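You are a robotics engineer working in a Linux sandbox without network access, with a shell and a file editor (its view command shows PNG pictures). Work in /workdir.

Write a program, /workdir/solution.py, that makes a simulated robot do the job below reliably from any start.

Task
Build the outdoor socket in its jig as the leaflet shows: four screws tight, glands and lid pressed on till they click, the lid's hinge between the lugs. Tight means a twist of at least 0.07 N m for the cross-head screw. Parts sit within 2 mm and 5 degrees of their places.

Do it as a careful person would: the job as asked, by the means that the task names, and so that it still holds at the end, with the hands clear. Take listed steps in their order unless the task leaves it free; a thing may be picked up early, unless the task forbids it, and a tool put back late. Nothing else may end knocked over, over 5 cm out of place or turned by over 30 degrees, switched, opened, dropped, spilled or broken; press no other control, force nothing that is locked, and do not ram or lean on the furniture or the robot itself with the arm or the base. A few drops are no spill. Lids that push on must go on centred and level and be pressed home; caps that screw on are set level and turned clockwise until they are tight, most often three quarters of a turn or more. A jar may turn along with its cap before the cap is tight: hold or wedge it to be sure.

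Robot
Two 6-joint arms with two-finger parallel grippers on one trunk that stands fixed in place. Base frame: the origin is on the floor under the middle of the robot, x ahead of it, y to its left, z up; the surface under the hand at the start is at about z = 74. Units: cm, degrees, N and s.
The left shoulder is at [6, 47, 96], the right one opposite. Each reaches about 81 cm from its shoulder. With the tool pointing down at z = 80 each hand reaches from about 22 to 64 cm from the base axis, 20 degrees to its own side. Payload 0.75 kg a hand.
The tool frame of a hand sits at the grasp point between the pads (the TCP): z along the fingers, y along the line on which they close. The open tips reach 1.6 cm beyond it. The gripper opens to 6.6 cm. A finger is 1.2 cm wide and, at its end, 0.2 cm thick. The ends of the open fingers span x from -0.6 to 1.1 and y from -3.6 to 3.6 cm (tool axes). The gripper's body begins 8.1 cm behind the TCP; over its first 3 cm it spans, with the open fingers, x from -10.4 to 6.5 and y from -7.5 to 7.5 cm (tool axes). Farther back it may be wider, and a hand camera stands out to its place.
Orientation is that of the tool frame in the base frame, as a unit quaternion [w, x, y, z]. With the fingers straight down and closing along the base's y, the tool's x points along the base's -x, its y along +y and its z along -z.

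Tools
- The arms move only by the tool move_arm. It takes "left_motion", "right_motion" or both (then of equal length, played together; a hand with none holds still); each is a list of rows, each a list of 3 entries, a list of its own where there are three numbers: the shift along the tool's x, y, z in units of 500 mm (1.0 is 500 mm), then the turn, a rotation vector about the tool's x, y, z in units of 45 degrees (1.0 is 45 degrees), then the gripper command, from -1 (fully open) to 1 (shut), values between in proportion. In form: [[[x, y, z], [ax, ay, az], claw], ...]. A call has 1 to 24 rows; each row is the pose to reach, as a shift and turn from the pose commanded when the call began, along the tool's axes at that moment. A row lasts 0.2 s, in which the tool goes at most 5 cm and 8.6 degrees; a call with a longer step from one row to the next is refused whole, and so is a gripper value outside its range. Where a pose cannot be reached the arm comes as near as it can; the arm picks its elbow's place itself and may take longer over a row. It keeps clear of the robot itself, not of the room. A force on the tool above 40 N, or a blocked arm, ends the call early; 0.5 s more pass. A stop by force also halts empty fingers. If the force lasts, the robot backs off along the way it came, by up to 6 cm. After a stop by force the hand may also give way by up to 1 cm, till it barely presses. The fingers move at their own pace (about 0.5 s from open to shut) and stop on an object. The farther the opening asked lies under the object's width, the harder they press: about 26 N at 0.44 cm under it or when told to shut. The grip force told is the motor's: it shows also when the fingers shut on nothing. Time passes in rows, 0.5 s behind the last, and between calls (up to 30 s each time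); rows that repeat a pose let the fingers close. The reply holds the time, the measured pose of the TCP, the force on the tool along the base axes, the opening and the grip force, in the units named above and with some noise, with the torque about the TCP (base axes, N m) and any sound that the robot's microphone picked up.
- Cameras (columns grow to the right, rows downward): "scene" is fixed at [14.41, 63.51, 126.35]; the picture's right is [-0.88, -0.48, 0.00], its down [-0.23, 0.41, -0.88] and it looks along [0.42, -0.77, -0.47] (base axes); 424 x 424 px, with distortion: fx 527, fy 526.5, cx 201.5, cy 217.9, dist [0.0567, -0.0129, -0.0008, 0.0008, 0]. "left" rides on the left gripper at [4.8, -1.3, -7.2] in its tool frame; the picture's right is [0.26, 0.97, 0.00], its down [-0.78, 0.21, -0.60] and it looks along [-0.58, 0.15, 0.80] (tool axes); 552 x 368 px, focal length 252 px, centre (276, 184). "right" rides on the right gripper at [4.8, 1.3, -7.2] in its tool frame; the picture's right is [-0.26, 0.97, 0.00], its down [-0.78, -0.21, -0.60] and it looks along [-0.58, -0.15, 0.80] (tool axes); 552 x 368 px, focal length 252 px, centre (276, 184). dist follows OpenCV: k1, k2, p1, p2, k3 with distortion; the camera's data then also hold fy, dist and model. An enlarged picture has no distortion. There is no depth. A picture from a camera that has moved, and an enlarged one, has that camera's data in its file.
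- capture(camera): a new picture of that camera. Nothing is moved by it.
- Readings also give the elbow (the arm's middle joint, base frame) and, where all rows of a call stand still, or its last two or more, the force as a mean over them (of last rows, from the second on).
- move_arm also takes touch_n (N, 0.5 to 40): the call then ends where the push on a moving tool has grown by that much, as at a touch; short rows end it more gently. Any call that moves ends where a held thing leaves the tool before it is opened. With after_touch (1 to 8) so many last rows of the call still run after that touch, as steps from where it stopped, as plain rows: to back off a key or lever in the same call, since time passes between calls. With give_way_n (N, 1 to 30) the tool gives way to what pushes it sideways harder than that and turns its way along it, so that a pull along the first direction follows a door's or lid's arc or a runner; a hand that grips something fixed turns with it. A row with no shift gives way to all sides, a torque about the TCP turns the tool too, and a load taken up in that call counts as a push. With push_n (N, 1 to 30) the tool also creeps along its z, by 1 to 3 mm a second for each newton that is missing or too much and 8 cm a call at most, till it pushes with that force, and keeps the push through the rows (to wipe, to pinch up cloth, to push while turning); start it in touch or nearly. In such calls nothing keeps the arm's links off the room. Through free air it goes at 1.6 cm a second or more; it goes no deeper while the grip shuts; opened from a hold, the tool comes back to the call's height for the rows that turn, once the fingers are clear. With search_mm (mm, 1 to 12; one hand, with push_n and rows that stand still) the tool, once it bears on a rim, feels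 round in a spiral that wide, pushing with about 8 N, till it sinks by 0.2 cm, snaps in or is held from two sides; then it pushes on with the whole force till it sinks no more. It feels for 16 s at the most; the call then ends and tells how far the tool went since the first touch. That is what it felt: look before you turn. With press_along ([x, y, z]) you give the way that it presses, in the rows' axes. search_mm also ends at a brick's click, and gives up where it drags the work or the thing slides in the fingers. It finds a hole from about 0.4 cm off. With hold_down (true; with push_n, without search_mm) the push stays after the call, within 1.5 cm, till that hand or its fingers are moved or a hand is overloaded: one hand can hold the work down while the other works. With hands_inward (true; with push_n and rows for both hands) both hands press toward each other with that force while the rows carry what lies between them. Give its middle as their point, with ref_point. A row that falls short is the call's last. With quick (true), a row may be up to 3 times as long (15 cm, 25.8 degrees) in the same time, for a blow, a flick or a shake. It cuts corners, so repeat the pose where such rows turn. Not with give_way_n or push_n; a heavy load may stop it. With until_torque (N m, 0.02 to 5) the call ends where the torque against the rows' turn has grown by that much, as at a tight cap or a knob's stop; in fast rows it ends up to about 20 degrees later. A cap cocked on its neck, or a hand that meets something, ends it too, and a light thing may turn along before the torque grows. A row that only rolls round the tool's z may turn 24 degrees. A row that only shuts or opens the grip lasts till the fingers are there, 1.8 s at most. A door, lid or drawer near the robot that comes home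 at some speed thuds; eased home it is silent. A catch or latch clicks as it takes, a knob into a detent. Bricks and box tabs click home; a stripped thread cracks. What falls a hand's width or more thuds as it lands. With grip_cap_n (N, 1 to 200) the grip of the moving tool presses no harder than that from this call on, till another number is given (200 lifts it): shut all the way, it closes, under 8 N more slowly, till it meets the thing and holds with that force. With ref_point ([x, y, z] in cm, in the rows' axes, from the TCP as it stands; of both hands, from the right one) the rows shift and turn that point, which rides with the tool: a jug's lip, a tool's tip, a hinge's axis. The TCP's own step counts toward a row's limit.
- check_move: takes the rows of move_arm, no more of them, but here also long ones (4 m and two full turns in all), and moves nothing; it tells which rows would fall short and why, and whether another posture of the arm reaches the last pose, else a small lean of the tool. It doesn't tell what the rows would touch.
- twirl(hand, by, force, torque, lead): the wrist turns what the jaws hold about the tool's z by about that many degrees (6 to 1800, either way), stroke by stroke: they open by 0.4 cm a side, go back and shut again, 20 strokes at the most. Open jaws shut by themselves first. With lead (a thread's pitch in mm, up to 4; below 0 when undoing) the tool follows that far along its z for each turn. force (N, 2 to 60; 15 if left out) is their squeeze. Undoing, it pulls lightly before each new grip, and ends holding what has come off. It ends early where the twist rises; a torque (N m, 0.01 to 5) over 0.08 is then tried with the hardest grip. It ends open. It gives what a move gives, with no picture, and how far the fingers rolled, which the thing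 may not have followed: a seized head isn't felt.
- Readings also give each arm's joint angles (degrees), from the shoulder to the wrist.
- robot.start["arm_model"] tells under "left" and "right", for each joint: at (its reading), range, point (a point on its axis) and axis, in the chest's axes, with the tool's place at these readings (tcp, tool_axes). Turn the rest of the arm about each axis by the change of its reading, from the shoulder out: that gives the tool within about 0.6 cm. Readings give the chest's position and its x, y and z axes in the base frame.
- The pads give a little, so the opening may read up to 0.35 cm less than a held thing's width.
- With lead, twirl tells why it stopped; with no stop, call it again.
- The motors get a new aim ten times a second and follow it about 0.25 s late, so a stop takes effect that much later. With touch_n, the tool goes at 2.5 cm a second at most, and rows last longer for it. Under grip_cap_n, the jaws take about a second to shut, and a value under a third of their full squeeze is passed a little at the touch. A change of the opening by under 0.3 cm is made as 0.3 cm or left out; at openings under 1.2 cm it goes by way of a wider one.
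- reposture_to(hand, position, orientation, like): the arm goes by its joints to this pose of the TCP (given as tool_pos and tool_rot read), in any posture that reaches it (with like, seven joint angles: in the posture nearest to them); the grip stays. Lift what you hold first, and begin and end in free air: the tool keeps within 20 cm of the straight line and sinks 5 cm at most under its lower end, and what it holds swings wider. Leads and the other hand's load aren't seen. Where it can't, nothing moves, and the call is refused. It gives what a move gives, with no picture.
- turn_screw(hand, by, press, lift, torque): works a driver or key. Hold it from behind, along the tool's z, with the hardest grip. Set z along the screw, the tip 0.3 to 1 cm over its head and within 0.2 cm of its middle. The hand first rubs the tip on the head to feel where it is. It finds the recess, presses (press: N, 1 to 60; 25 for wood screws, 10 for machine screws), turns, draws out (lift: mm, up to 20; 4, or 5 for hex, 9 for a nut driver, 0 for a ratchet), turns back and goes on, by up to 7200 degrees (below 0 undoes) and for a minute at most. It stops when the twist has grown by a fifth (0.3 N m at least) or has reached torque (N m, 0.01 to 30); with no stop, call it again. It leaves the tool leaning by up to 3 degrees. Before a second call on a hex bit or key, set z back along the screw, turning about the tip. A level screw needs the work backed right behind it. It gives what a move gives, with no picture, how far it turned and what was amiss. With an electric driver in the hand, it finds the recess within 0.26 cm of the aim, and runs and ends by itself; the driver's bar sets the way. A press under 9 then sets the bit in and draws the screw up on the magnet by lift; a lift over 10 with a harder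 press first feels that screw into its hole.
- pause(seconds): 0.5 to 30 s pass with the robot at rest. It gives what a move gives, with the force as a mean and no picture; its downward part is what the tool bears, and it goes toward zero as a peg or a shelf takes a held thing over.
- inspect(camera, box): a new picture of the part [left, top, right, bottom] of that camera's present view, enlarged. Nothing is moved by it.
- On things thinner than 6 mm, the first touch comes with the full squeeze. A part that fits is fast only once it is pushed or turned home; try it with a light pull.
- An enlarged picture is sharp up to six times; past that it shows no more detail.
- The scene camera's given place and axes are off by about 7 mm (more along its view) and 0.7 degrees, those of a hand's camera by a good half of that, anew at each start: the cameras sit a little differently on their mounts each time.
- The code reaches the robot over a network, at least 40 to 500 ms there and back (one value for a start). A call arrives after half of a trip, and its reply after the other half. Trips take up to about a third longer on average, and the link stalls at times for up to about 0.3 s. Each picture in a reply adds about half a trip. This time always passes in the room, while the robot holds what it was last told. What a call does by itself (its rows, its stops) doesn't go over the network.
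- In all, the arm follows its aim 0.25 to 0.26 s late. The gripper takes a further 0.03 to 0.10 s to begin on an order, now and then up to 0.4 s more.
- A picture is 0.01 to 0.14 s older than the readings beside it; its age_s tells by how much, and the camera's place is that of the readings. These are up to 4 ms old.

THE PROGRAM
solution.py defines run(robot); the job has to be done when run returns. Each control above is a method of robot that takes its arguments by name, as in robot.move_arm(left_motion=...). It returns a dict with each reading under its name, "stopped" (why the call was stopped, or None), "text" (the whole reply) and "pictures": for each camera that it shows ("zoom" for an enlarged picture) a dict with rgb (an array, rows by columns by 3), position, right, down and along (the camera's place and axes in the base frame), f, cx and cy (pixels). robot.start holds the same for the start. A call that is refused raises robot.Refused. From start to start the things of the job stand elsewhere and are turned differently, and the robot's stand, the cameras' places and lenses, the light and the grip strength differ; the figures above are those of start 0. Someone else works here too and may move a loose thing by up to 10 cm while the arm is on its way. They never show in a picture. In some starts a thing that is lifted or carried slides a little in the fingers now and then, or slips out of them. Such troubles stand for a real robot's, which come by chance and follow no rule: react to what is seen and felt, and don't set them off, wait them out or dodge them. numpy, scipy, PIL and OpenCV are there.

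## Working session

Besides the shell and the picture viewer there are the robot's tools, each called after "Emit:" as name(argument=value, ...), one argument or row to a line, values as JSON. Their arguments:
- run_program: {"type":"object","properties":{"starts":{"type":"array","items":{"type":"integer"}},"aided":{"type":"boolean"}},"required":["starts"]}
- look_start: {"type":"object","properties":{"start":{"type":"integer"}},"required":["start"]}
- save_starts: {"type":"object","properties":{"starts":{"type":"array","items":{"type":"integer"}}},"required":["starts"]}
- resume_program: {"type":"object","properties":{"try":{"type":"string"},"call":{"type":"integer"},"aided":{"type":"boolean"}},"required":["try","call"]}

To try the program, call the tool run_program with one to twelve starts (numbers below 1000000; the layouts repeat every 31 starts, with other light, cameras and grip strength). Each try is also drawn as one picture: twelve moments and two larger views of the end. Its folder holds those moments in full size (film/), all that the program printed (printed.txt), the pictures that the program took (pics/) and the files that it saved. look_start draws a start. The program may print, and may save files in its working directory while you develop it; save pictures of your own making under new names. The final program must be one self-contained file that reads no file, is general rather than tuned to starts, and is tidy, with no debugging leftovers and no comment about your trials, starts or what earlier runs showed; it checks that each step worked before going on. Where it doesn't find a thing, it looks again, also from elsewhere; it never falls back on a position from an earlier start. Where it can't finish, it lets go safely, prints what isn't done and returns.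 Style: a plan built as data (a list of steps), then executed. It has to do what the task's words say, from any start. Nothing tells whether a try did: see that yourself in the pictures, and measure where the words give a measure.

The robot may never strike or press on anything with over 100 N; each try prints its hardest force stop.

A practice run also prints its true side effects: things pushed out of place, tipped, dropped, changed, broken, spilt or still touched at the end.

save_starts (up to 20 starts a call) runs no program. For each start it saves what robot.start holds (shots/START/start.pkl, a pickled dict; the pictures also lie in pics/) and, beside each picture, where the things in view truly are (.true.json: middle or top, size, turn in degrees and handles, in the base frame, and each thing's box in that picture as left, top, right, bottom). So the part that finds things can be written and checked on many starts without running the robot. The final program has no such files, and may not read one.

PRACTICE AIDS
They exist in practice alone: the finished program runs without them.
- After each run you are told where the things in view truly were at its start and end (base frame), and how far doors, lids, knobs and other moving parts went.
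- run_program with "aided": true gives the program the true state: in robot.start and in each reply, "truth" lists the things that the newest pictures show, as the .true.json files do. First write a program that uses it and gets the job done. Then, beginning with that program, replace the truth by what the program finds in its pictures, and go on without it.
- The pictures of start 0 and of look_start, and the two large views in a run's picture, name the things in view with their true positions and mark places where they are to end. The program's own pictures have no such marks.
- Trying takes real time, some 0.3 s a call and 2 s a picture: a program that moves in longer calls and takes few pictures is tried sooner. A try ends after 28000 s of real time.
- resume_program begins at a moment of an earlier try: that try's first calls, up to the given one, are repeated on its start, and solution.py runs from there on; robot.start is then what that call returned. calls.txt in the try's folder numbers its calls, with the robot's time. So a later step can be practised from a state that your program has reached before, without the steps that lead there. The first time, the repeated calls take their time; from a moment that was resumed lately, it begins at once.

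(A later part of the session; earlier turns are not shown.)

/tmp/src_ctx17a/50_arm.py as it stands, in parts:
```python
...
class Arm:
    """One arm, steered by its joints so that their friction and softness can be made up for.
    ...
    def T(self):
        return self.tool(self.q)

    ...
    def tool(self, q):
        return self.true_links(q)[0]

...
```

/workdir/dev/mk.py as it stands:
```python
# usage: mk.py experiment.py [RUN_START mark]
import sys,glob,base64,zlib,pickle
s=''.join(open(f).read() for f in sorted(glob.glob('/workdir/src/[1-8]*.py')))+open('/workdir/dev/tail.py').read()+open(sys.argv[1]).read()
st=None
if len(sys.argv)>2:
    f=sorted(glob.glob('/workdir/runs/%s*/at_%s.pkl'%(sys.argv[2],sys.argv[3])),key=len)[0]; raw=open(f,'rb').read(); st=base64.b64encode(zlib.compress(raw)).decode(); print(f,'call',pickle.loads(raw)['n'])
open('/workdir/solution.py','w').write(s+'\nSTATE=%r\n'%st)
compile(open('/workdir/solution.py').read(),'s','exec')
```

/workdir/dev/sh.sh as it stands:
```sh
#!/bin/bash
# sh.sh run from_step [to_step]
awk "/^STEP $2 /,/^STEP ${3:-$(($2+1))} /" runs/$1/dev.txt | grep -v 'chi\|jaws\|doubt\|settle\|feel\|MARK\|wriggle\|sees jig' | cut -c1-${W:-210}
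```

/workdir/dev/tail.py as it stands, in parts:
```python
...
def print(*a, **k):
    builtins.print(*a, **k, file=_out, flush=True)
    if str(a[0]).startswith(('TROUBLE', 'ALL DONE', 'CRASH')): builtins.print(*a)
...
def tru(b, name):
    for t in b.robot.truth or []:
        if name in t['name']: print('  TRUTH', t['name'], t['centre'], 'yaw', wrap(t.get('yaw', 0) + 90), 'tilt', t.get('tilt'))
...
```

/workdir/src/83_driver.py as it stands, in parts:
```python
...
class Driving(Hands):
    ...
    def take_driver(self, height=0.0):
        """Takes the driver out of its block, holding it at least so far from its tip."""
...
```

Emit:
run_program(
  starts=[151,158,164,165,178,184,161,168,162,159,160,163],
  aided=true,
)

```text
start 151: the program ran to its end; ended at 416 s after 264 calls; force stops 0; side effects: os rack power is still touched; picture: runs/065_start151/film.png
truly, at the start (base frame, cm): large socket box middle [33.8, 13.9, 76.5], turned 65.0 degrees; terminal strip middle [62.8, -10.8, 74.7], turned 36.0 degrees; large gasket middle [59.6, 31.1, 75.4], turned -99.0 degrees; large socket insert middle [39.4, -3.4, 76.2], turned -38.0 degrees; large cable gland middle [44.3, -20.1, 75.5], turned 86.0 degrees; large cable gland middle [43.8, -27.3, 75.5], turned 86.0 degrees; cross-head screw middle [40.3, -18.0, 75.2], turned 86.0 degrees; cross-head screw middle [40.0, -21.6, 75.2], turned 86.0 degrees; cross-head screw middle [39.7, -25.2, 75.2], turned 86.0 degrees; cross-head screw middle [39.5, -28.7, 75.2], turned 86.0 degrees; large socket lid middle [46.9, 17.9, 74.6], turned 146.0 degrees; screw stand middle [42.1, -23.6, 74.6], turned -94.0 degrees; electric cross screwdriver middle [58.8, -20.9, 89.9], turned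 -74.0 degrees; way bar (green end pushed in: it drives in; red: o middle [58.4, -21.0, 84.8], slid to 0.5 (shut -0.5, open 0.5); electric cross screwdriver shaft middle [58.9, -20.8, 79.5], turned to -0.0 degrees (shut 0.0, open 360.0); cross screwdriver middle [61.3, -28.9, 84.1], turned -74.0 degrees
truly, at the end (base frame, cm): large socket box middle [50.5, -4.9, 77.9], turned -90.0 degrees; terminal strip middle [58.4, 4.8, 74.7], turned 105.0 degrees; large gasket middle [59.6, 31.1, 75.4], turned -99.0 degrees; large socket insert middle [39.4, -3.4, 76.2], turned -38.0 degrees; large cable gland middle [44.3, -20.1, 75.5], turned 86.0 degrees; large cable gland middle [43.8, -27.3, 75.5], turned 86.0 degrees; cross-head screw middle [40.3, -18.0, 75.2], turned 86.0 degrees; large socket lid middle [46.9, 17.9, 74.6], turned 146.0 degrees; electric cross screwdriver middle [58.8, -20.9, 98.9], turned -89.0 degrees; way bar (green end pushed in: it drives in; red: o middle [58.3, -20.9, 93.9], slid to 0.5 (shut -0.5, open 0.5); electric cross screwdriver shaft middle [58.8, -20.9, 88.5], turned to -0.3 degrees (shut 0.0, open 360.0); cross screwdriver middle [61.3, -28.9, 84.1], turned -74.0 degrees; tool block middle [60.1, -24.9, 77.5], turned -74.0 degrees; screw stand middle [42.1, -23.6, 74.6], turned -94.0 degrees; spring clip middle [45.4, 43.4, 77.7], turned -90.0 degrees; outdoor socket leaflet middle [80.6, -0.5, 87.3], turned -92.0 degrees
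truly, parts that move: way bar (green end pushed in: it drives in; red: o slides from -5 (shut) to 5 (open) mm: 5 at the start, 5 to 5 on the way, 5 at the end; electric cross screwdriver shaft turns from 0 (shut) to 360 (open) degrees: -0 at the start, -0.3 to 0.4 on the way, -0.3 at the end
TROUBLE in 3 set the box into the jig : the box slipped out of the fingers
TROUBLE in 4 lay the terminal strip into its pocket : the hole in the tool block does not show
TROUBLE in 4 lay the terminal strip into its pocket : the hole in the tool block does not show
TROUBLE in 4 lay the terminal strip into its pocket : the hole in the tool block does not show
TROUBLE in 4 lay the terminal strip into its pocket : the hole in the tool block does not show
TROUBLE in 4 lay the terminal strip into its pocket : the hole in the tool block does not show
TROUBLE in 4 lay the terminal strip into its pocket : the hole in the tool block does not show
TROUBLE in 4 lay the terminal strip into its pocket : the hole in the tool block does not show

start 158: the program ran to its end; ended at 2631 s after 1420 calls; force stops 0; side effects: none; picture: runs/065_start158/film.png
truly, at the start (base frame, cm): large socket box middle [38.3, -6.9, 76.5], turned -104.0 degrees; terminal strip middle [46.3, -16.4, 74.7], turned -82.0 degrees; large gasket middle [64.3, 26.6, 75.4], turned -127.0 degrees; large socket insert middle [65.0, -4.6, 76.2], turned -102.0 degrees; large cable gland middle [52.1, -28.1, 75.5], turned 84.0 degrees; large cable gland middle [51.3, -35.2, 75.5], turned 84.0 degrees; cross-head screw middle [48.1, -25.8, 75.2], turned 84.0 degrees; cross-head screw middle [47.7, -29.4, 75.2], turned 84.0 degrees; large socket lid middle [57.6, 13.0, 74.6], turned 42.0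 degrees; screw stand middle [49.7, -31.5, 74.6], turned -96.0 degrees; electric cross screwdriver middle [64.8, -31.2, 89.9], turned -93.0 degrees; way bar (green end pushed in: it drives in; red: o middle [64.4, -31.2, 84.8], slid to 0.5 (shut -0.5, open 0.5); cross screwdriver middle [64.6, -39.6, 84.1], turned -93.0 degrees; electric cross screwdriver shaft middle [64.9, -31.2, 79.5], turned to -0.0 degrees (shut 0.0, open 360.0); spring clip middle [50.4, 38.4, 77.7], turned -90.0 degrees; tool block middle [64.8, -35.4, 77.5], turned -93.0 degrees
truly, at the end (base frame, cm): large socket box middle [55.4, -10.0, 77.9], turned -90.0 degrees; terminal strip middle [55.4, -10.0, 76.4], turned 179.0 degrees; large gasket middle [55.4, -10.0, 80.5], turned 90.0 degrees; large socket insert middle [55.5, -10.0, 79.9], turned -90.0 degrees; large cable gland middle [55.4, -6.7, 77.3], turned 0.0 degrees; large cable gland middle [55.4, -13.2, 77.3], turned 180.0 degrees; cross-head screw middle [57.7, -7.7, 80.4], turned -167.0 degrees; cross-head screw middle [57.7, -12.2, 80.4], turned -114.0 degrees; cross-head screw middle [53.2, -7.7, 80.4], turned 72.0 degrees; cross-head screw middle [53.1, -12.2, 80.4], turned -59.0 degrees; large socket lid middle [55.4, -10.0, 81.6], turned -90.0 degrees; spring clip middle [50.4, 38.4, 77.7], turned -90.0 degrees; spring clip middle [50.4, 42.8, 77.7], turned -90.0 degrees; screw stand middle [49.8, -31.1, 74.6], turned -98.0 degrees; pillar thumb nut middle [50.4, 47.2, 76.7], turned 90.0 degrees; electric cross screwdriver middle [65.1, -30.9, 89.9], turned -96.0 degrees
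truly, parts that move: way bar (green end pushed in: it drives in; red: o slides from -5 (shut) to 5 (open) mm: 5 at the start, 5 to 5 on the way, 5 at the end; electric cross screwdriver shaft turns from 0 (shut) to 360 (open) degrees: -0 at the start, -9744.3 to -0 on the way, -9743.7 at the end
TROUBLE in 5 press in the right gland : the right gland slipped out of the fingers
TROUBLE in 8 set the insert on the gasket : the hole in the tool block does not show
TROUBLE in 11 stand screw 3 in its hole : the screw 3 slipped out of the fingers
TROUBLE in 12 stand screw 4 in its hole : the screw 4 slipped out of the fingers
TROUBLE in 12 stand screw 4 in its hole : screw 4 does not go into its hole
TROUBLE in 12 stand screw 4 in its hole : the screw 4 slipped out of the fingers
ALL DONE

start 164: the program ran to its end; ended at 1540 s after 913 calls; force stops 0; side effects: none; picture: runs/065_start164/film.png
truly, at the start (base frame, cm): large socket box middle [41.6, 6.7, 76.5], turned -118.0 degrees; terminal strip middle [46.5, 25.5, 74.7], turned -41.0 degrees; large gasket middle [55.6, 13.3, 75.4], turned -114.0 degrees; large socket insert middle [34.9, -15.0, 76.2], turned 78.0 degrees; large cable gland middle [43.4, -31.7, 75.5], turned 57.0 degrees; large cable gland middle [39.5, -37.7, 75.5], turned 57.0 degrees; cross-head screw middle [40.9, -27.8, 75.2], turned 57.0 degrees; cross-head screw middle [38.9, -30.9, 75.2], turned 57.0 degrees; cross-head screw middle [37.0, -33.9, 75.2], turned 57.0 degrees; large socket lid middle [59.2, -4.6, 74.6], turned 54.0 degrees; electric cross screwdriver middle [57.5, -32.9, 89.9], turned -88.0 degrees; way bar (green end pushed in: it drives in; red: o middle [57.0, -32.9, 84.8], slid to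 0.5 (shut -0.5, open 0.5); cross screwdriver middle [57.8, -41.2, 84.1], turned -88.0 degrees; screw stand middle [39.7, -33.6, 74.6], turned -123.0 degrees; electric cross screwdriver shaft middle [57.5, -32.9, 79.5], turned to -0.0 degrees (shut 0.0, open 360.0); tool block middle [57.7, -37.1, 77.5], turned -88.0 degrees
truly, at the end (base frame, cm): large socket box middle [50.4, -15.0, 77.9], turned 90.0 degrees; terminal strip middle [50.4, -15.1, 76.4], turned 1.0 degrees; large gasket middle [50.4, -15.0, 80.5], turned -90.0 degrees; large socket insert middle [50.5, -15.0, 79.9], turned -90.0 degrees; large cable gland middle [50.4, -11.8, 77.3], turned -180.0 degrees; large cable gland middle [50.4, -18.3, 77.3], turned -180.0 degrees; cross-head screw middle [52.6, -12.8, 80.4], turned 176.0 degrees; cross-head screw middle [52.7, -17.3, 80.4], turned 145.0 degrees; cross-head screw middle [48.1, -12.8, 80.4], turned -57.0 degrees; cross-head screw middle [48.1, -17.3, 80.4], turned 68.0 degrees; large socket lid middle [50.4, -15.0, 81.6], turned -90.0 degrees; spring clip middle [45.4, 33.4, 77.7], turned -90.0 degrees; screw stand middle [40.5, -33.3, 74.6], turned -124.0 degrees; spring clip middle [45.4, 37.8, 77.7], turned -90.0 degrees; electric cross screwdriver middle [57.7, -32.7, 89.9], turned -107.0 degrees; pillar thumb nut middle [45.4, 42.2, 76.7], turned 90.0 degrees
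truly, parts that move: way bar (green end pushed in: it drives in; red: o slides from -5 (shut) to 5 (open) mm: 5 at the start, 5 to 5 on the way, 5 at the end; electric cross screwdriver shaft turns from 0 (shut) to 360 (open) degrees: -0 at the start, -9423.4 to -0 on the way, -9418.6 at the end
ALL DONE

start 165: the program ran to its end; ended at 1606 s after 960 calls; force stops 0; side effects: none; picture: runs/065_start165/film.png
truly, at the start (base frame, cm): large socket box middle [33.5, -5.6, 76.5], turned 41.0 degrees; terminal strip middle [61.4, 1.9, 74.7], turned -78.0 degrees; large gasket middle [43.7, 33.1, 75.4], turned -89.0 degrees; large socket insert middle [52.3, 8.4, 76.2], turned 1.0 degrees; large cable gland middle [51.5, -21.2, 75.5], turned 88.0 degrees; large cable gland middle [51.2, -28.4, 75.5], turned 88.0 degrees; large socket lid middle [60.2, 26.1, 74.6], turned -86.0 degrees; electric cross screwdriver middle [61.1, -21.1, 89.9], turned -96.0 degrees; way bar (green end pushed in: it drives in; red: o middle [60.6, -21.1, 84.8], slid to 0.5 (shut -0.5, open 0.5); cross screwdriver middle [60.3, -29.4, 84.1], turned -96.0 degrees; screw stand middle [49.3, -24.8, 74.6], turned -92.0 degrees; gasket rest middle [43.7, 33.1, 74.6], turned -89.0 degrees; tool block middle [60.8, -25.3, 77.5], turned -96.0 degrees
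truly, at the end (base frame, cm): large socket box middle [50.4, -5.0, 77.9], turned 90.0 degrees; terminal strip middle [50.4, -5.0, 76.4], turned -180.0 degrees; large socket insert middle [50.6, -5.0, 79.9], turned -90.0 degrees; large cable gland middle [50.4, -1.7, 77.3], turned 0.0 degrees; large cable gland middle [50.4, -8.2, 77.3], turned 0.0 degrees; cross-head screw middle [52.7, -2.7, 80.4], turned -66.0 degrees; cross-head screw middle [52.7, -7.3, 80.4], turned -15.0 degrees; cross-head screw middle [48.1, -2.7, 80.4], turned -10.0 degrees; cross-head screw middle [48.1, -7.3, 80.4], turned -99.0 degrees; large socket lid middle [50.4, -5.0, 81.6], turned -90.0 degrees; gasket rest middle [43.5, 33.2, 74.6], turned -89.0 degrees; spring clip middle [45.4, 43.4, 77.7], turned -90.0 degrees; spring clip middle [45.4, 47.8, 77.7], turned -90.0 degrees; electric cross screwdriver middle [61.0, -21.0, 89.9], turned -81.0 degrees; cross screwdriver middle [60.3, -29.5, 84.1], turned -95.0 degrees; screw stand middle [49.5, -24.6, 74.6], turned -91.0 degrees
truly, parts that move: way bar (green end pushed in: it drives in; red: o slides from -5 (shut) to 5 (open) mm: 5 at the start, 5 to 5 on the way, 5 at the end; electric cross screwdriver shaft turns from 0 (shut) to 360 (open) degrees: -0 at the start, -9684.8 to -0 on the way, -9684.8 at the end
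TROUBLE in 4 lay the terminal strip into its pocket : the terminal strip slipped out of the fingers
TROUBLE in 7 lay the gasket on the box : the gasket slipped out of the fingers
ALL DONE

start 178: the program ran to its end; ended at 1366 s after 835 calls; force stops 0; side effects: none; picture: runs/065_start178/film.png
truly, at the start (base frame, cm): large socket box middle [38.0, -3.5, 76.5], turned 160.0 degrees; terminal strip middle [58.1, 21.1, 74.7], turned 126.0 degrees; large gasket middle [47.7, 23.5, 75.4], turned -129.0 degrees; large socket insert middle [63.2, 0.2, 76.2], turned -86.0 degrees; large cable gland middle [45.8, -23.0, 75.5], turned 73.0 degrees; large cable gland middle [43.6, -29.9, 75.5], turned 73.0 degrees; cross-head screw middle [42.3, -20.0, 75.2], turned 73.0 degrees; cross-head screw middle [41.2, -23.5, 75.2], turned 73.0 degrees; cross-head screw middle [40.2, -26.9, 75.2], turned 73.0 degrees; cross-head screw middle [39.1, -30.4, 75.2], turned 73.0 degrees; large socket lid middle [63.5, 11.0, 74.6], turned 27.0 degrees; electric cross screwdriver middle [58.7, -20.0, 89.9], turned -78.0 degrees; pillar thumb nut middle [45.4, 56.6, 76.7], turned 90.0 degrees; cross screwdriver middle [60.5, -28.1, 84.1], turned -78.0 degrees; way bar (green end pushed in: it drives in; red: o middle [58.3, -20.1, 84.8], slid to 0.5 (shut -0.5, open 0.5); pillar thumb nut middle [45.4, 52.2, 76.7], turned 90.0 degrees
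truly, at the end (base frame, cm): large socket box middle [50.4, -5.0, 77.9], turned 90.0 degrees; large gasket middle [50.4, -5.0, 80.5], turned 90.0 degrees; large socket insert middle [50.5, -5.0, 79.9], turned -90.0 degrees; large cable gland middle [50.5, -1.7, 77.3], turned 0.0 degrees; large cable gland middle [50.4, -8.3, 77.3], turned 0.0 degrees; cross-head screw middle [52.7, -2.7, 80.4], turned -172.0 degrees; cross-head screw middle [52.7, -7.3, 80.4], turned -138.0 degrees; cross-head screw middle [48.2, -2.7, 80.4], turned 126.0 degrees; cross-head screw middle [48.2, -7.3, 80.4], turned 128.0 degrees; large socket lid middle [50.4, -5.0, 81.6], turned -89.0 degrees; screw stand middle [42.7, -25.6, 74.6], turned -107.0 degrees; electric cross screwdriver middle [59.0, -19.9, 89.9], turned -69.0 degrees; spring clip middle [45.4, 43.4, 77.7], turned -90.0 degrees; cross screwdriver middle [60.5, -28.2, 84.1], turned -78.0 degrees; gasket rest middle [47.7, 23.4, 74.6], turned -129.0 degrees; way bar (green end pushed in: it drives in; red: o middle [58.5, -20.1, 84.9], slid to 0.5 (shut -0.5, open 0.5)
truly, parts that move: way bar (green end pushed in: it drives in; red: o slides from -5 (shut) to 5 (open) mm: 5 at the start, 5 to 5 on the way, 5 at the end; electric cross screwdriver shaft turns from 0 (shut) to 360 (open) degrees: -0 at the start, -9647.3 to 0.3 on the way, -9647.3 at the end
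ALL DONE

start 184: the program ran to its end; ended at 2193 s after 1099 calls; force stops 0; side effects: none; picture: runs/065_start184/film.png
truly, at the start (base frame, cm): large socket box middle [42.3, 18.9, 76.5], turned 1.0 degrees; terminal strip middle [60.9, -3.9, 74.7], turned -3.0 degrees; large gasket middle [54.2, 32.1, 75.4], turned -59.0 degrees; large socket insert middle [35.6, 4.5, 76.2], turned -38.0 degrees; large cable gland middle [41.2, -20.1, 75.5], turned 115.0 degrees; large cable gland middle [44.2, -26.7, 75.5], turned 115.0 degrees; cross-head screw middle [36.6, -20.2, 75.2], turned 115.0 degrees; cross-head screw middle [38.1, -23.5, 75.2], turned 115.0 degrees; cross-head screw middle [39.7, -26.8, 75.2], turned 115.0 degrees; cross-head screw middle [41.2, -30.0, 75.2], turned 115.0 degrees; large socket lid middle [62.0, 17.1, 74.6], turned -56.0 degrees; screw stand middle [40.9, -24.3, 74.6], turned -65.0 degrees; electric cross screwdriver middle [59.7, -25.7, 89.9], turned -70.0 degrees; way bar (green end pushed in: it drives in; red: o middle [59.2, -25.9, 84.8], slid to 0.5 (shut -0.5, open 0.5); electric cross screwdriver shaft middle [59.7, -25.7, 79.5], turned to -0.0 degrees (shut 0.0, open 360.0); cross screwdriver middle [62.6, -33.5, 84.1], turned -70.0 degrees
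truly, at the end (base frame, cm): large socket box middle [50.4, -4.9, 77.9], turned 90.0 degrees; terminal strip middle [50.5, -5.0, 76.4], turned 0.0 degrees; large gasket middle [50.4, -5.0, 80.5], turned -90.0 degrees; large socket insert middle [50.6, -5.0, 79.9], turned -90.0 degrees; large cable gland middle [50.4, -1.7, 77.3], turned 0.0 degrees; large cable gland middle [50.4, -8.2, 77.3], turned 0.0 degrees; cross-head screw middle [52.7, -2.7, 80.4], turned 180.0 degrees; cross-head screw middle [52.7, -7.2, 80.4], turned -122.0 degrees; cross-head screw middle [48.2, -2.7, 80.4], turned 162.0 degrees; cross-head screw middle [48.2, -7.2, 80.4], turned 179.0 degrees; large socket lid middle [50.4, -5.0, 81.6], turned -90.0 degrees; screw stand middle [40.7, -24.2, 74.6], turned -66.0 degrees; spring clip middle [45.4, 43.4, 77.7], turned -90.0 degrees; electric cross screwdriver middle [59.7, -25.8, 89.9], turned -84.0 degrees; spring clip middle [45.4, 47.8, 77.7], turned -90.0 degrees; way bar (green end pushed in: it drives in; red: o middle [59.2, -25.8, 84.8], slid to 0.5 (shut -0.5, open 0.5)
truly, parts that move: way bar (green end pushed in: it drives in; red: o slides from -5 (shut) to 5 (open) mm: 5 at the start, 5 to 5 on the way, 5 at the end; electric cross screwdriver shaft turns from 0 (shut) to 360 (open) degrees: -0 at the start, -9475.5 to 4.8 on the way, -9472.4 at the end
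ALL DONE

start 161: the program ran to its end; ended at 1931 s after 1043 calls; force stops 0; side effects: os rack was pushed out of place; os rack power is still touched; picture: runs/065_start161/film.png
truly, at the start (base frame, cm): large socket box middle [51.3, 11.2, 76.5], turned 176.0 degrees; terminal strip middle [39.4, 8.5, 74.7], turned -20.0 degrees; large gasket middle [35.1, 23.2, 75.4], turned -61.0 degrees; large socket insert middle [62.7, 8.1, 76.2], turned 77.0 degrees; large cable gland middle [40.0, -16.5, 75.5], turned 105.0 degrees; large cable gland middle [41.9, -23.4, 75.5], turned 105.0 degrees; cross-head screw middle [35.5, -15.8, 75.2], turned 105.0 degrees; cross-head screw middle [36.4, -19.3, 75.2], turned 105.0 degrees; cross-head screw middle [37.4, -22.8, 75.2], turned 105.0 degrees; cross-head screw middle [38.3, -26.2, 75.2], turned 105.0 degrees; large socket lid middle [61.5, 21.3, 74.6], turned 141.0 degrees; screw stand middle [39.1, -20.5, 74.6], turned -75.0 degrees; gasket rest middle [35.1, 23.2, 74.6], turned -61.0 degrees; electric cross screwdriver middle [65.1, -25.2, 89.9], turned -120.0 degrees; cross screwdriver middle [61.0, -32.5, 84.1], turned -120.0 degrees; way bar (green end pushed in: it drives in; red: o middle [64.8, -25.0, 84.8], slid to 0.5 (shut -0.5, open 0.5)
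truly, at the end (base frame, cm): large socket box middle [50.3, -5.0, 77.9], turned -90.0 degrees; terminal strip middle [50.3, -5.0, 76.4], turned 0.0 degrees; large gasket middle [50.3, -4.9, 80.5], turned -180.0 degrees; large socket insert middle [50.5, -4.9, 79.9], turned -90.0 degrees; large cable gland middle [50.3, -1.7, 77.3], turned -180.0 degrees; cross-head screw middle [48.1, -7.2, 80.8], turned -23.0 degrees; large socket lid middle [61.5, 21.3, 74.6], turned 141.0 degrees; electric cross screwdriver middle [67.4, -26.9, 100.5], turned -123.0 degrees; way bar (green end pushed in: it drives in; red: o middle [70.6, -28.9, 97.1], slid to 0.5 (shut -0.5, open 0.5); electric cross screwdriver shaft middle [74.5, -31.4, 94.4], turned to -6571.6 degrees (shut 0.0, open 360.0); cross screwdriver middle [57.7, -19.5, 84.1], turned -136.0 degrees; tool block middle [60.8, -16.8, 77.5], turned -137.0 degrees; gasket rest middle [35.1, 23.3, 74.6], turned -61.0 degrees; spring clip middle [45.4, 43.4, 77.7], turned -90.0 degrees; screw stand middle [39.0, -20.4, 74.6], turned -75.0 degrees; spring clip middle [45.4, 47.8, 77.7], turned -90.0 degrees
truly, parts that move: way bar (green end pushed in: it drives in; red: o slides from -5 (shut) to 5 (open) mm: 5 at the start, 4.3 to 5 on the way, 5 at the end; electric cross screwdriver shaft turns from 0 (shut) to 360 (open) degrees: -0 at the start, -6571.7 to 0.8 on the way, -6571.6 at the end
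TROUBLE in 3 set the box into the jig : the box slipped out of the fingers
TROUBLE in 7 lay the gasket on the box : the gasket slipped out of the fingers
TROUBLE in 13 drive screw 1 tight : the right arm was stopped on its way: stopped in row 9 (right hand): the arm was blocked; the commanded pose is now the measured one
TROUBLE in 13 drive screw 1 tight : screw 1 did not run in tight
TROUBLE in 13 drive screw 1 tight : screw 1 did not run in tight
TROUBLE in 13 drive screw 1 tight : screw 1 did not run in tight
TROUBLE in 13 drive screw 1 tight : screw 1 did not run in tight
TROUBLE in 13 drive screw 1 tight : screw 1 did not run in tight
TROUBLE in 13 drive screw 1 tight : screw 1 did not run in tight

start 168: the program ran to its end; ended at 1754 s after 932 calls; force stops 0; side effects: none; picture: runs/065_start168/film.png
truly, at the start (base frame, cm): large socket box middle [50.4, 9.2, 76.5], turned -70.0 degrees; terminal strip middle [34.0, 29.6, 74.7], turned -116.0 degrees; large gasket middle [39.8, 19.0, 75.4], turned -82.0 degrees; large socket insert middle [38.8, 6.7, 76.2], turned 143.0 degrees; large cable gland middle [47.0, -19.8, 75.5], turned 86.0 degrees; large cable gland middle [46.5, -27.0, 75.5], turned 86.0 degrees; cross-head screw middle [42.9, -17.7, 75.2], turned 86.0 degrees; cross-head screw middle [42.7, -21.3, 75.2], turned 86.0 degrees; cross-head screw middle [42.4, -24.9, 75.2], turned 86.0 degrees; cross-head screw middle [42.2, -28.5, 75.2], turned 86.0 degrees; large socket lid middle [62.4, 15.6, 74.6], turned 136.0 degrees; electric cross screwdriver middle [61.2, -19.1, 89.9], turned -90.0 degrees; screw stand middle [44.7, -23.4, 74.6], turned -94.0 degrees; cross screwdriver middle [61.3, -27.4, 84.1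], turned -90.0 degrees; way bar (green end pushed in: it drives in; red: o middle [60.7, -19.1, 84.8], slid to 0.5 (shut -0.5, open 0.5); electric cross screwdriver shaft middle [61.3, -19.0, 79.5], turned to -0.0 degrees (shut 0.0, open 360.0)
truly, at the end (base frame, cm): large socket box middle [50.4, -5.0, 77.9], turned 90.0 degrees; terminal strip middle [50.4, -5.0, 76.4], turned 179.0 degrees; large gasket middle [50.4, -4.9, 80.5], turned 0.0 degrees; large socket insert middle [50.5, -4.9, 79.9], turned -90.0 degrees; large cable gland middle [50.4, -1.7, 77.3], turned 0.0 degrees; large cable gland middle [50.4, -8.2, 77.3], turned 0.0 degrees; cross-head screw middle [52.7, -2.7, 80.4], turned -171.0 degrees; cross-head screw middle [52.7, -7.3, 80.4], turned -111.0 degrees; cross-head screw middle [48.1, -2.7, 80.4], turned 155.0 degrees; cross-head screw middle [48.1, -7.2, 80.4], turned -173.0 degrees; large socket lid middle [50.4, -4.9, 81.6], turned -89.0 degrees; gasket rest middle [39.7, 19.1, 74.6], turned -82.0 degrees; spring clip middle [45.4, 43.4, 77.7], turned -90.0 degrees; screw stand middle [44.9, -23.3, 74.6], turned -94.0 degrees; spring clip middle [45.4, 47.8, 77.7], turned -90.0 degrees; electric cross screwdriver middle [61.4, -18.9, 89.9], turned -92.0 degrees
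truly, parts that move: way bar (green end pushed in: it drives in; red: o slides from -5 (shut) to 5 (open) mm: 5 at the start, 5 to 5 on the way, 5 at the end; electric cross screwdriver shaft turns from 0 (shut) to 360 (open) degrees: -0 at the start, -9436.3 to 2.9 on the way, -9434.8 at the end
TROUBLE in 8 set the insert on the gasket : the insert slipped out of the fingers
ALL DONE

start 162: the program ran to its end; ended at 1997 s after 1036 calls; force stops 0; side effects: none; picture: runs/065_start162/film.png
truly, at the start (base frame, cm): large socket box middle [46.7, 11.4, 76.5], turned -57.0 degrees; terminal strip middle [32.0, 15.6, 74.7], turned -89.0 degrees; large gasket middle [37.9, 23.6, 75.4], turned -89.0 degrees; large socket insert middle [58.7, -6.4, 76.3], turned 58.0 degrees; large cable gland middle [41.8, -17.9, 75.5], turned 60.0 degrees; large cable gland middle [38.2, -24.2, 75.5], turned 60.0 degrees; cross-head screw middle [39.1, -14.3, 75.2], turned 60.0 degrees; cross-head screw middle [37.3, -17.4, 75.2], turned 60.0 degrees; cross-head screw middle [35.5, -20.5, 75.2], turned 60.0 degrees; cross-head screw middle [33.6, -23.6, 75.2], turned 60.0 degrees; large socket lid middle [48.4, 24.6, 74.6], turned -127.0 degrees; screw stand middle [38.2, -20.1, 74.6], turned -120.0 degrees; electric cross screwdriver middle [59.7, -25.3, 89.9], turned -68.0 degrees; way bar (green end pushed in: it drives in; red: o middle [59.3, -25.5, 84.8], slid to 0.5 (shut -0.5, open 0.5); gasket rest middle [37.9, 23.6, 74.6], turned -89.0 degrees; electric cross screwdriver shaft middle [59.7, -25.3, 79.5], turned to -0.0 degrees (shut 0.0, open 360.0)
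truly, at the end (base frame, cm): large socket box middle [50.4, -5.0, 77.9], turned -90.0 degrees; terminal strip middle [50.4, -5.0, 76.4], turned -179.0 degrees; large gasket middle [50.4, -5.0, 80.5], turned 180.0 degrees; large socket insert middle [50.5, -5.0, 79.9], turned -90.0 degrees; large cable gland middle [50.5, -1.7, 77.3], turned 0.0 degrees; large cable gland middle [50.4, -8.2, 77.3], turned 180.0 degrees; cross-head screw middle [52.7, -2.7, 80.4], turned -83.0 degrees; cross-head screw middle [52.7, -7.2, 80.4], turned -13.0 degrees; cross-head screw middle [48.2, -2.7, 80.4], turned 112.0 degrees; cross-head screw middle [48.2, -7.2, 80.4], turned 22.0 degrees; large socket lid middle [50.4, -5.0, 81.6], turned -89.0 degrees; gasket rest middle [37.8, 23.6, 74.6], turned -89.0 degrees; screw stand middle [38.2, -19.8, 74.6], turned -121.0 degrees; electric cross screwdriver middle [59.8, -25.2, 89.9], turned -50.0 degrees; spring clip middle [45.4, 43.4, 77.7], turned -90.0 degrees; spring clip middle [45.4, 47.8, 77.7], turned -90.0 degrees
truly, parts that move: way bar (green end pushed in: it drives in; red: o slides from -5 (shut) to 5 (open) mm: 5 at the start, 5 to 5 on the way, 5 at the end; electric cross screwdriver shaft turns from 0 (shut) to 360 (open) degrees: -0 at the start, -9778 to 0.1 on the way, -9778 at the end
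ALL DONE

start 159: the program ran to its end; ended at 1748 s after 1049 calls; force stops 0; side effects: none; picture: runs/065_start159/film.png
truly, at the start (base frame, cm): large socket box middle [52.3, 10.6, 76.5], turned -4.0 degrees; terminal strip middle [60.8, 14.6, 74.7], turned 46.0 degrees; large gasket middle [44.7, 27.9, 75.4], turned -123.0 degrees; large socket insert middle [27.0, 1.4, 76.2], turned -141.0 degrees; large cable gland middle [50.1, -25.2, 75.5], turned 99.0 degrees; large cable gland middle [51.3, -32.3, 75.5], turned 99.0 degrees; cross-head screw middle [46.3, -27.7, 75.2], turned 99.0 degrees; large socket lid middle [56.2, 23.9, 74.6], turned -90.0 degrees; electric cross screwdriver middle [59.7, -19.4, 89.9], turned -88.0 degrees; way bar (green end pushed in: it drives in; red: o middle [59.3, -19.4, 84.8], slid to 0.5 (shut -0.5, open 0.5); cross screwdriver middle [60.1, -27.8, 84.1], turned -88.0 degrees; screw stand middle [48.8, -29.2, 74.6], turned -81.0 degrees; electric cross screwdriver shaft middle [59.8, -19.4, 79.5], turned to -0.0 degrees (shut 0.0, open 360.0); tool block middle [60.0, -23.6, 77.5], turned -88.0 degrees; gasket rest middle [44.7, 27.9, 74.6], turned -123.0 degrees
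truly, at the end (base frame, cm): large socket box middle [50.4, -5.0, 77.9], turned -90.0 degrees; terminal strip middle [50.4, -5.0, 76.4], turned 0.0 degrees; large gasket middle [50.4, -5.0, 80.5], turned -90.0 degrees; large socket insert middle [50.5, -5.0, 79.9], turned -90.0 degrees; large cable gland middle [50.4, -1.8, 77.3], turned -180.0 degrees; large cable gland middle [50.4, -8.3, 77.3], turned 0.0 degrees; cross-head screw middle [52.7, -2.8, 80.4], turned 28.0 degrees; cross-head screw middle [52.7, -7.3, 80.4], turned -85.0 degrees; cross-head screw middle [48.1, -2.8, 80.4], turned -9.0 degrees; cross-head screw middle [48.1, -7.3, 80.4], turned -85.0 degrees; large socket lid middle [50.4, -5.0, 81.6], turned -89.0 degrees; spring clip middle [45.4, 43.4, 77.7], turned -90.0 degrees; gasket rest middle [44.6, 27.8, 74.6], turned -123.0 degrees; electric cross screwdriver middle [60.0, -19.1, 89.9], turned -88.0 degrees; screw stand middle [48.6, -29.5, 74.6], turned -80.0 degrees; cross screwdriver middle [60.1, -27.8, 84.1], turned -88.0 degrees
truly, parts that move: way bar (green end pushed in: it drives in; red: o slides from -5 (shut) to 5 (open) mm: 5 at the start, 5 to 5 on the way, 5 at the end; electric cross screwdriver shaft turns from 0 (shut) to 360 (open) degrees: -0 at the start, -9377.4 to -0 on the way, -9377.4 at the end
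ALL DONE

start 160: the program ran to its end; ended at 2255 s after 1231 calls; force stops 0; side effects: none; picture: runs/065_start160/film.png
truly, at the start (base frame, cm): large socket box middle [51.6, 8.7, 76.5], turned -56.0 degrees; terminal strip middle [65.2, 6.3, 74.7], turned 146.0 degrees; large gasket middle [43.1, 23.2, 75.4], turned -85.0 degrees; large socket insert middle [49.7, 36.6, 76.2], turned -88.0 degrees; large cable gland middle [46.0, -24.7, 75.5], turned 92.0 degrees; large cable gland middle [46.2, -31.9, 75.5], turned 92.0 degrees; large socket lid middle [57.0, 23.2, 74.6], turned -174.0 degrees; gasket rest middle [43.1, 23.2, 74.6], turned -85.0 degrees; electric cross screwdriver middle [59.8, -24.1, 89.9], turned -89.0 degrees; way bar (green end pushed in: it drives in; red: o middle [59.3, -24.1, 84.8], slid to 0.5 (shut -0.5, open 0.5); screw stand middle [44.1, -28.5, 74.6], turned -88.0 degrees; cross screwdriver middle [60.0, -32.4, 84.1], turned -89.0 degrees; spring clip middle [45.4, 43.4, 77.7], turned -90.0 degrees; electric cross screwdriver shaft middle [59.9, -24.0, 79.5], turned to -0.0 degrees (shut 0.0, open 360.0); terminal cover middle [55.9, 39.5, 75.0], turned -90.0 degrees; spring clip middle [45.4, 47.8, 77.7], turned -90.0 degrees
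truly, at the end (base frame, cm): large socket box middle [50.4, -5.0, 77.9], turned -90.0 degrees; terminal strip middle [50.4, -5.0, 76.4], turned 1.0 degrees; large gasket middle [50.4, -5.0, 80.5], turned -90.0 degrees; large socket insert middle [50.5, -5.0, 79.9], turned -90.0 degrees; large cable gland middle [50.4, -1.8, 77.3], turned 180.0 degrees; large cable gland middle [50.4, -8.3, 77.3], turned 0.0 degrees; cross-head screw middle [52.7, -2.8, 80.4], turned 144.0 degrees; cross-head screw middle [52.7, -7.3, 80.4], turned -115.0 degrees; cross-head screw middle [48.1, -2.7, 80.4], turned 152.0 degrees; cross-head screw middle [48.1, -7.3, 80.4], turned 171.0 degrees; large socket lid middle [50.4, -5.0, 81.6], turned -90.0 degrees; screw stand middle [43.9, -28.5, 74.6], turned -88.0 degrees; spring clip middle [45.4, 43.4, 77.7], turned -90.0 degrees; gasket rest middle [43.1, 23.1, 74.6], turned -85.0 degrees; electric cross screwdriver middle [59.8, -23.9, 89.9], turned -89.0 degrees; spring clip middle [45.4, 47.8, 77.7], turned -90.0 degrees
truly, parts that move: way bar (green end pushed in: it drives in; red: o slides from -5 (shut) to 5 (open) mm: 5 at the start, 5 to 5 on the way, 5 at the end; electric cross screwdriver shaft turns from 0 (shut) to 360 (open) degrees: -0 at the start, -9516.2 to 0.5 on the way, -9516.2 at the end
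TROUBLE in 8 set the insert on the gasket : the insert slipped out of the fingers
TROUBLE in 9 stand screw 1 in its hole : the screw 1 slipped out of the fingers
TROUBLE in 18 press the lid on : the lid does not go in
ALL DONE

start 163: the program ran to its end; ended at 1661 s after 1003 calls; force stops 0; side effects: none; picture: runs/065_start163/film.png
truly, at the start (base frame, cm): large socket box middle [31.9, 14.3, 76.5], turned 67.0 degrees; terminal strip middle [38.8, -10.5, 74.7], turned 63.0 degrees; large gasket middle [49.7, 27.6, 75.4], turned -81.0 degrees; large socket insert middle [49.4, 7.4, 76.2], turned -54.0 degrees; large cable gland middle [42.0, -23.4, 75.5], turned 108.0 degrees; large cable gland middle [44.2, -30.2, 75.5], turned 108.0 degrees; large socket lid middle [61.0, 19.2, 74.6], turned -19.0 degrees; gasket rest middle [49.7, 27.6, 74.6], turned -81.0 degrees; spring clip middle [50.4, 38.4, 77.7], turned -90.0 degrees; spring clip middle [50.4, 42.8, 77.7], turned -90.0 degrees; terminal cover middle [60.9, 34.5, 75.0], turned -90.0 degrees; screw stand middle [41.2, -27.5, 74.6], turned -72.0 degrees; peg strip middle [50.4, 45.0, 75.1], turned -90.0 degrees; pillar thumb nut middle [50.4, 47.2, 76.7], turned 90.0 degrees; electric cross screwdriver middle [63.9, -22.3, 89.9], turned -76.0 degrees; terminal block middle [60.9, 42.5, 74.7], turned -90.0 degrees
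truly, at the end (base frame, cm): large socket box middle [55.4, -10.0, 77.9], turned -90.0 degrees; terminal strip middle [55.4, -9.9, 76.4], turned 180.0 degrees; large gasket middle [55.5, -10.0, 80.5], turned 90.0 degrees; large socket insert middle [55.6, -10.0, 79.9], turned -90.0 degrees; large cable gland middle [55.4, -6.7, 77.3], turned -180.0 degrees; large cable gland middle [55.4, -13.3, 77.3], turned 0.0 degrees; cross-head screw middle [57.7, -7.7, 80.4], turned 164.0 degrees; cross-head screw middle [57.7, -12.3, 80.4], turned 138.0 degrees; cross-head screw middle [53.2, -7.7, 80.4], turned 153.0 degrees; cross-head screw middle [53.2, -12.3, 80.4], turned 65.0 degrees; large socket lid middle [55.4, -10.0, 81.6], turned -90.0 degrees; screw stand middle [41.2, -27.3, 74.6], turned -74.0 degrees; spring clip middle [50.4, 38.4, 77.7], turned -90.0 degrees; spring clip middle [50.4, 42.8, 77.7], turned -90.0 degrees; gasket rest middle [49.7, 27.7, 74.6], turned -81.0 degrees; pillar thumb nut middle [50.4, 47.2, 76.7], turned 90.0 degrees
truly, parts that move: way bar (green end pushed in: it drives in; red: o slides from -5 (shut) to 5 (open) mm: 5 at the start, 5 to 5 on the way, 5 at the end; electric cross screwdriver shaft turns from 0 (shut) to 360 (open) degrees: -0 at the start, -9483.6 to -0 on the way, -9483 at the end
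ALL DONE
```

```bash
cd /workdir; export OMP_NUM_THREADS=1 OPENBLAS_NUM_THREADS=1; W=190 dev/sh.sh 065_start151 4 | tail -32; echo; awk '/^STEP 8/,/^STEP 9/' runs/065_start158/dev.txt | grep -B3 -A6 "TROUBLE" | cut -c1-170; echo;  W=190 dev/sh.sh 065_start161 13 | head -40
```

```text
  [193 p56] r sees terminal strip 1.00 n24 reach 1.5 d [ 0.01 -0.04 -0.01] [0.1 0.4 0.3]
  [199 p57] r sees terminal strip 0.10 n123 reach 2.5 d [-1.68  0.61  0.2 ] [ 0.2  0.2 -0.3]
  [205 p60] l sees terminal strip 1.00 n211 reach 1.6 d [-0.64  0.66 -0.04] [ 0.1  0.1 -4.1]
  [205 p60] l sees terminal strip 0.76 n154 reach 1.6 d [-0.64  0.76  0.19] [ 1.5 -7.4 -4. ]
  [205 p60] l sees terminal strip 0.78 n112 reach 1.6 d [-0.81  1.33 -1.39] [ 4.5  4.6 -4.2]
  [205 p60] l sees terminal strip 1.00 n108 reach 1.6 d [-0.64  0.64 -0.12] [ 0.6 -0.1 -4.1]
[205] plan None
  [213 p61] r sees electric driver 0.23 n370 reach 0.2 d [ 0.22  0.06 -0.05] [0.  1.9 1.6]
  [213 p61] r sees electric driver 0.97 n334 reach 0.8 d [2.65 0.05 0.16] [ 0.2 -7.7 -0.3]
  [214 p62] r sees terminal strip 0.99 n344 reach 1.5 d [-0.17  0.05  0.06] [-0.1  0.2  0.1]
  [220 p63] r sees terminal strip 0.98 n233 reach 2.5 d [-0.4   1.4  -0.09] [0.1 0.3 2.4]
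  [223 p64] r sees electric driver 0.97 n380 reach 0.2 d [ 0.02 -0.01  0.  ] [-0.  -0.1 -0.1]
  [224 p65] r sees terminal strip 0.98 n245 reach 1.5 d [-0.01 -0.06  0.01] [-0.1 -0.2 -0. ]
  [230 p66] r sees terminal strip 0.97 n292 reach 2.5 d [-0.64  1.02 -0.01] [0.1 0.2 0.5]
  [233 p67] r sees electric driver 0.95 n379 reach 0.2 d [ 0.01  0.01 -0.01] [ 0.  -0.   0.1]
  [234 p68] r sees terminal strip 1.00 n97 reach 1.5 d [-0.05  0.01 -0.01] [ 0.1 -0.   0.1]
  [240 p69] r sees terminal strip 0.99 n124 reach 2.5 d [ 0.22 -0.78 -0.01] [ 0.2  0.  -2. ]
  [243 p70] r sees hole in the tool block 0.00 n0 reach 1.7 d [0.22 0.16 0.06] [ 0.3 -0.4  0. ]
TROUBLE in 4 lay the terminal strip into its pocket : the hole in the tool block does not show
  [246 p71] r sees hole in the tool block 0.92 n30 reach 1.7 d [0.13 0.21 0.03] [ 0.  0. -0.]
TROUBLE in 4 lay the terminal strip into its pocket : the hole in the tool block does not show
  [249 p72] r sees hole in the tool block 0.88 n29 reach 1.7 d [0.17 0.19 0.05] [ 0. -0. -0.]
TROUBLE in 4 lay the terminal strip into its pocket : the hole in the tool block does not show
  [252 p73] r sees hole in the tool block 0.96 n21 reach 1.7 d [0.16 0.23 0.04] [ 0.  0. -0.]
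TROUBLE in 4 lay the terminal strip into its pocket : the hole in the tool block does not show
  [255 p74] r sees hole in the tool block 0.97 n21 reach 1.7 d [0.15 0.22 0.04] [-0. -0. -0.]
TROUBLE in 4 lay the terminal strip into its pocket : the hole in the tool block does not show
  [258 p75] r sees hole in the tool block 0.88 n34 reach 1.7 d [0.12 0.17 0.02] [0. 0. 0.]
TROUBLE in 4 lay the terminal strip into its pocket : the hole in the tool block does not show
  [261 p76] r sees hole in the tool block 0.90 n27 reach 1.7 d [0.14 0.23 0.04] [ 0. -0.  0.]
TROUBLE in 4 lay the terminal strip into its pocket : the hole in the tool block does not show
  [264 p77] r sees hole in the tool block 0.95 n23 reach 1.7 d [0.18 0.24 0.05] [ 0. -0. -0.]

  [572 p150] r sees insert 0.95 n150 reach 2.5 d [-0.14  0.85  0.05] [ 0.2 -0.3 -0.2]
    chi 0.0 [-0.   -0.   -0.05 -0.18  0.27  0.  ] [0.01 0.07 0.19 0.79 0.94 0.26] [ 0.5  0.1 -0.4 -1.3  1.5  0.8  0.4 -0.2 -0.1]
  [577 p151] r sees hole in the tool block 1.00 n34 reach 1.7 d [0.13 0.02 0.03] [-0.  0.  0.]
TROUBLE in 8 set the insert on the gasket : the hole in the tool block does not show
  [580 p152] r sees hole in the tool block 0.96 n54 reach 1.7 d [ 0.15  0.01 -0.01] [ 0.   0.1 -0. ]
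  [581 p153] r sees electric driver 0.53 n407 reach 0.2 d [ 0.43 -0.21  0.22] [-0.4  0.2  0.4]
  [581 p153] r sees electric driver 0.91 n377 reach 0.8 d [ 1.58 -0.32  0.01] [-0.9 -4.5  0.2]
  [582 p154] r sees hole in the tool block 0.96 n73 reach 0.5 d [-0.01 -0.03 -0.06] [0.  0.2 0. ]
  line up [ 0.82 -0.2   1.55] [-0.2 -3.7 -0.5]
[584] settle (array([-0.02, -0.13,  0.01]), array([ 0.15,  0.12, -0.25]))

STEP 13 drive screw 1 tight
  [778 p210] r sees electric driver 0.83 n299 reach 1.4 d [ 0.12 -0.3  -0.02] [-1.2 -0.6 -3.4]
  [780 p211] r sees electric driver 0.97 n278 reach 0.6 d [-0.26  0.09  0.04] [0.3 1.3 1.7]
  [782 p212] r sees electric driver 0.99 n285 reach 0.6 d [-0.06  0.06  0.01] [0.2 0.4 0.9]
  [786] STOPPED stopped in row 12 (right hand): the arm was blocked; the commanded pose is now the measured one
  [787 p213] r sees electric driver 0.97 n376 reach 0.6 d [ 0.58 -0.   -0.14] [-0.2 -1.7  0.7]
  [789] STOPPED stopped in row 9 (right hand): the arm was blocked; the commanded pose is now the measured one
TROUBLE in 13 drive screw 1 tight : the right arm was stopped on its way: stopped in row 9 (right hand): the arm was blocked; the commanded pose is now the measured one
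  [793 p215] r sees screw 1 0.41 n95 reach 0.4 d [-0.12  0.05  0.05] [-0.   0.1  0. ]
  [794 p216] r sees electric driver 0.06 n425 reach 0.2 d [0.1  0.04 0.03] [-0.2  1.9 -0.2]
  [794 p216] r sees electric driver 0.21 n341 reach 0.8 d [2.81 0.42 0.05] [ 0.4 -6.6  9.6]
  line up [ 1.25 -1.5   1.92] [-0.9 -1.3 -1.7]
  [800 p218] r sees electric driver 0.07 n409 reach 0.2 d [0.07 0.02 0.01] [-0.4  1.3  0.1]
  [800 p218] r sees electric driver 0.15 n376 reach 0.8 d [-0.63  1.01 -0.83] [ 2.3 -0.3 -1.6]
  line up [ 0.07 -0.07 -0.14] [-0.2 -0.1 -0.4]
   drive [ 0.33 -0.81 -9.15] [-0.75 -1.04 11.48]
TROUBLE in 13 drive screw 1 tight : screw 1 did not run in tight
  [851 p221] r sees screw 1 0.44 n90 reach 0.4 d [-0.06 -0.07 -0.01] [-0.1 -0.1 -0. ]
  [852 p222] r sees electric driver 0.07 n423 reach 0.2 d [-0.06  0.03 -0.03] [0.4 0.8 0.2]
  [852 p222] r sees electric driver 0.14 n367 reach 0.8 d [1.47 1.14 0.87] [ 3.5 -3.8  4.2]
  line up [-0.02  0.12  1.65] [ 0.2 -0.3  0.1]
  [855 p224] r sees electric driver 0.08 n424 reach 0.2 d [ 0.02 -0.07  0.02] [-0.1  0.5 -1.3]
  [855 p224] r sees electric driver 0.16 n357 reach 0.8 d [2.02 0.83 1.27] [ 2.9 -6.2 -0.9]
  line up [-0.05 -0.03  0.11] [-0.1 -0.  -0.4]
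   drive [ 0.33 -0.79 -8.91] [-1.98 -2.45 10.94]
TROUBLE in 13 drive screw 1 tight : screw 1 did not run in tight
  [881 p227] r sees screw 1 0.40 n90 reach 0.4 d [0.16 0.04 0.09] [ 0. -0.  0.]
  [882 p228] r sees electric driver 0.07 n420 reach 0.2 d [ 0.01 -0.02 -0.03] [ 0.3  0.3 -0. ]
  [882 p228] r sees electric driver 0.13 n350 reach 0.8 d [1.79 1.12 0.66] [ 3.2 -5.   4.7]
  line up [-0.    0.06  1.66] [ 0.3 -0.5  0.2]
  [885 p230] r sees electric driver 0.08 n415 reach 0.2 d [-0.02  0.03 -0.  ] [ 0.3  0.5 -0.4]
  [885 p230] r sees electric driver 0.20 n298 reach 0.8 d [ 3.58 -3.27  0.47] [ -8.7 -12.2  -8. ]
  line up [-0.09  0.01  0.09] [ 0.2 -0.1 -0. ]
   drive [ -0.86  -1.02 -14.89] [-2.55 -3.02  5.07]
TROUBLE in 13 drive screw 1 tight : screw 1 did not run in tight
  [914 p233] r sees screw 1 0.45 n91 reach 0.4 d [-0.23 -0.04  0.01] [-0.   0.1  0. ]
  [915 p234] r sees electric driver 0.07 n390 reach 0.2 d [ 0.01 -0.06 -0.02] [ 0.2 -0.1  0.5]
  [915 p234] r sees electric driver 0.12 n415 reach 0.8 d [-0.55 -0.36 -0.34] [-0.9  3.   4.2]
  line up [-0.12  0.38  1.4 ] [0.1 0.  0.2]
  [921 p236] r sees electric driver 0.08 n428 reach 0.2 d [-0.03 -0.1   0.02] [-0.5 -0.9 -0.7]
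```

View /workdir/runs/065_start161/film.png

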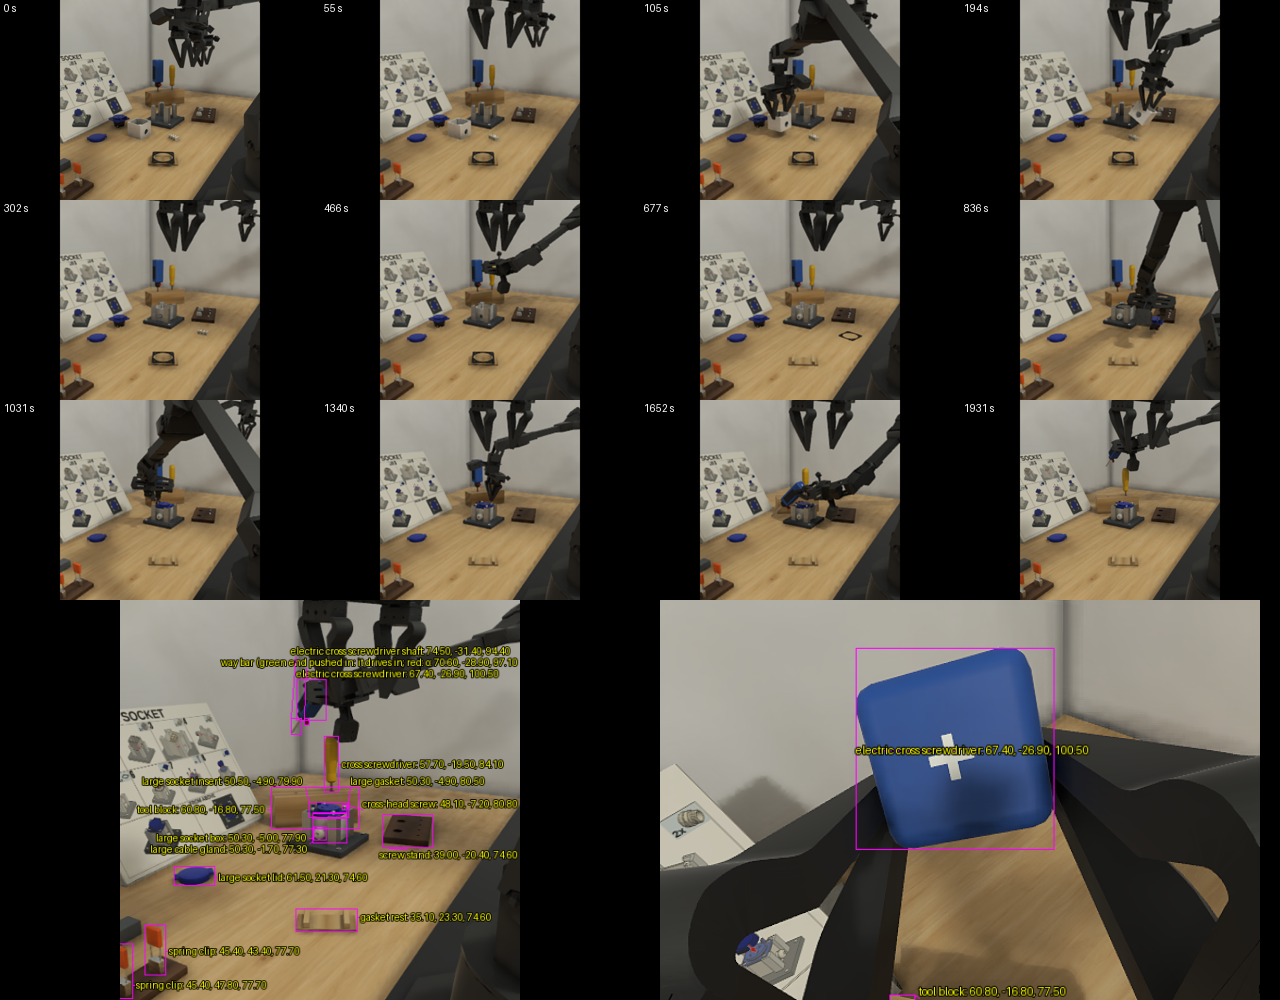

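```bash
cd /workdir; cat > dev/e_lift.py <<'EOF'
def experiment(b):
    _send=Arm.send
    def send(self,aims,rest=1,**o):
        h=len(self.heard); r=_send(self,aims,rest,**o)
        if self.held: print('SEND',len(aims),r,'q-aim',(self.q-aims[-1]).round(1),'q',self.q.round(0),'sag',self.sag.round(1),'F',self.force,'tip',(self.T@self.grip)[:3,3], 'aimtip',(self.tool(aims[-1])@self.grip)[:3,3]); print(self.heard[h:][:900])
        return r
    Arm.send=send
    arm=b.take_driver(); tru(b,'tool block'); tru(b,'electric cross screwdriver'); print('ALL DONE')
EOF
python3 dev/mk.py dev/e_lift.py 065_start161 s13
```

```text
/workdir/runs/065_start161/at_s13.pkl call 773
```

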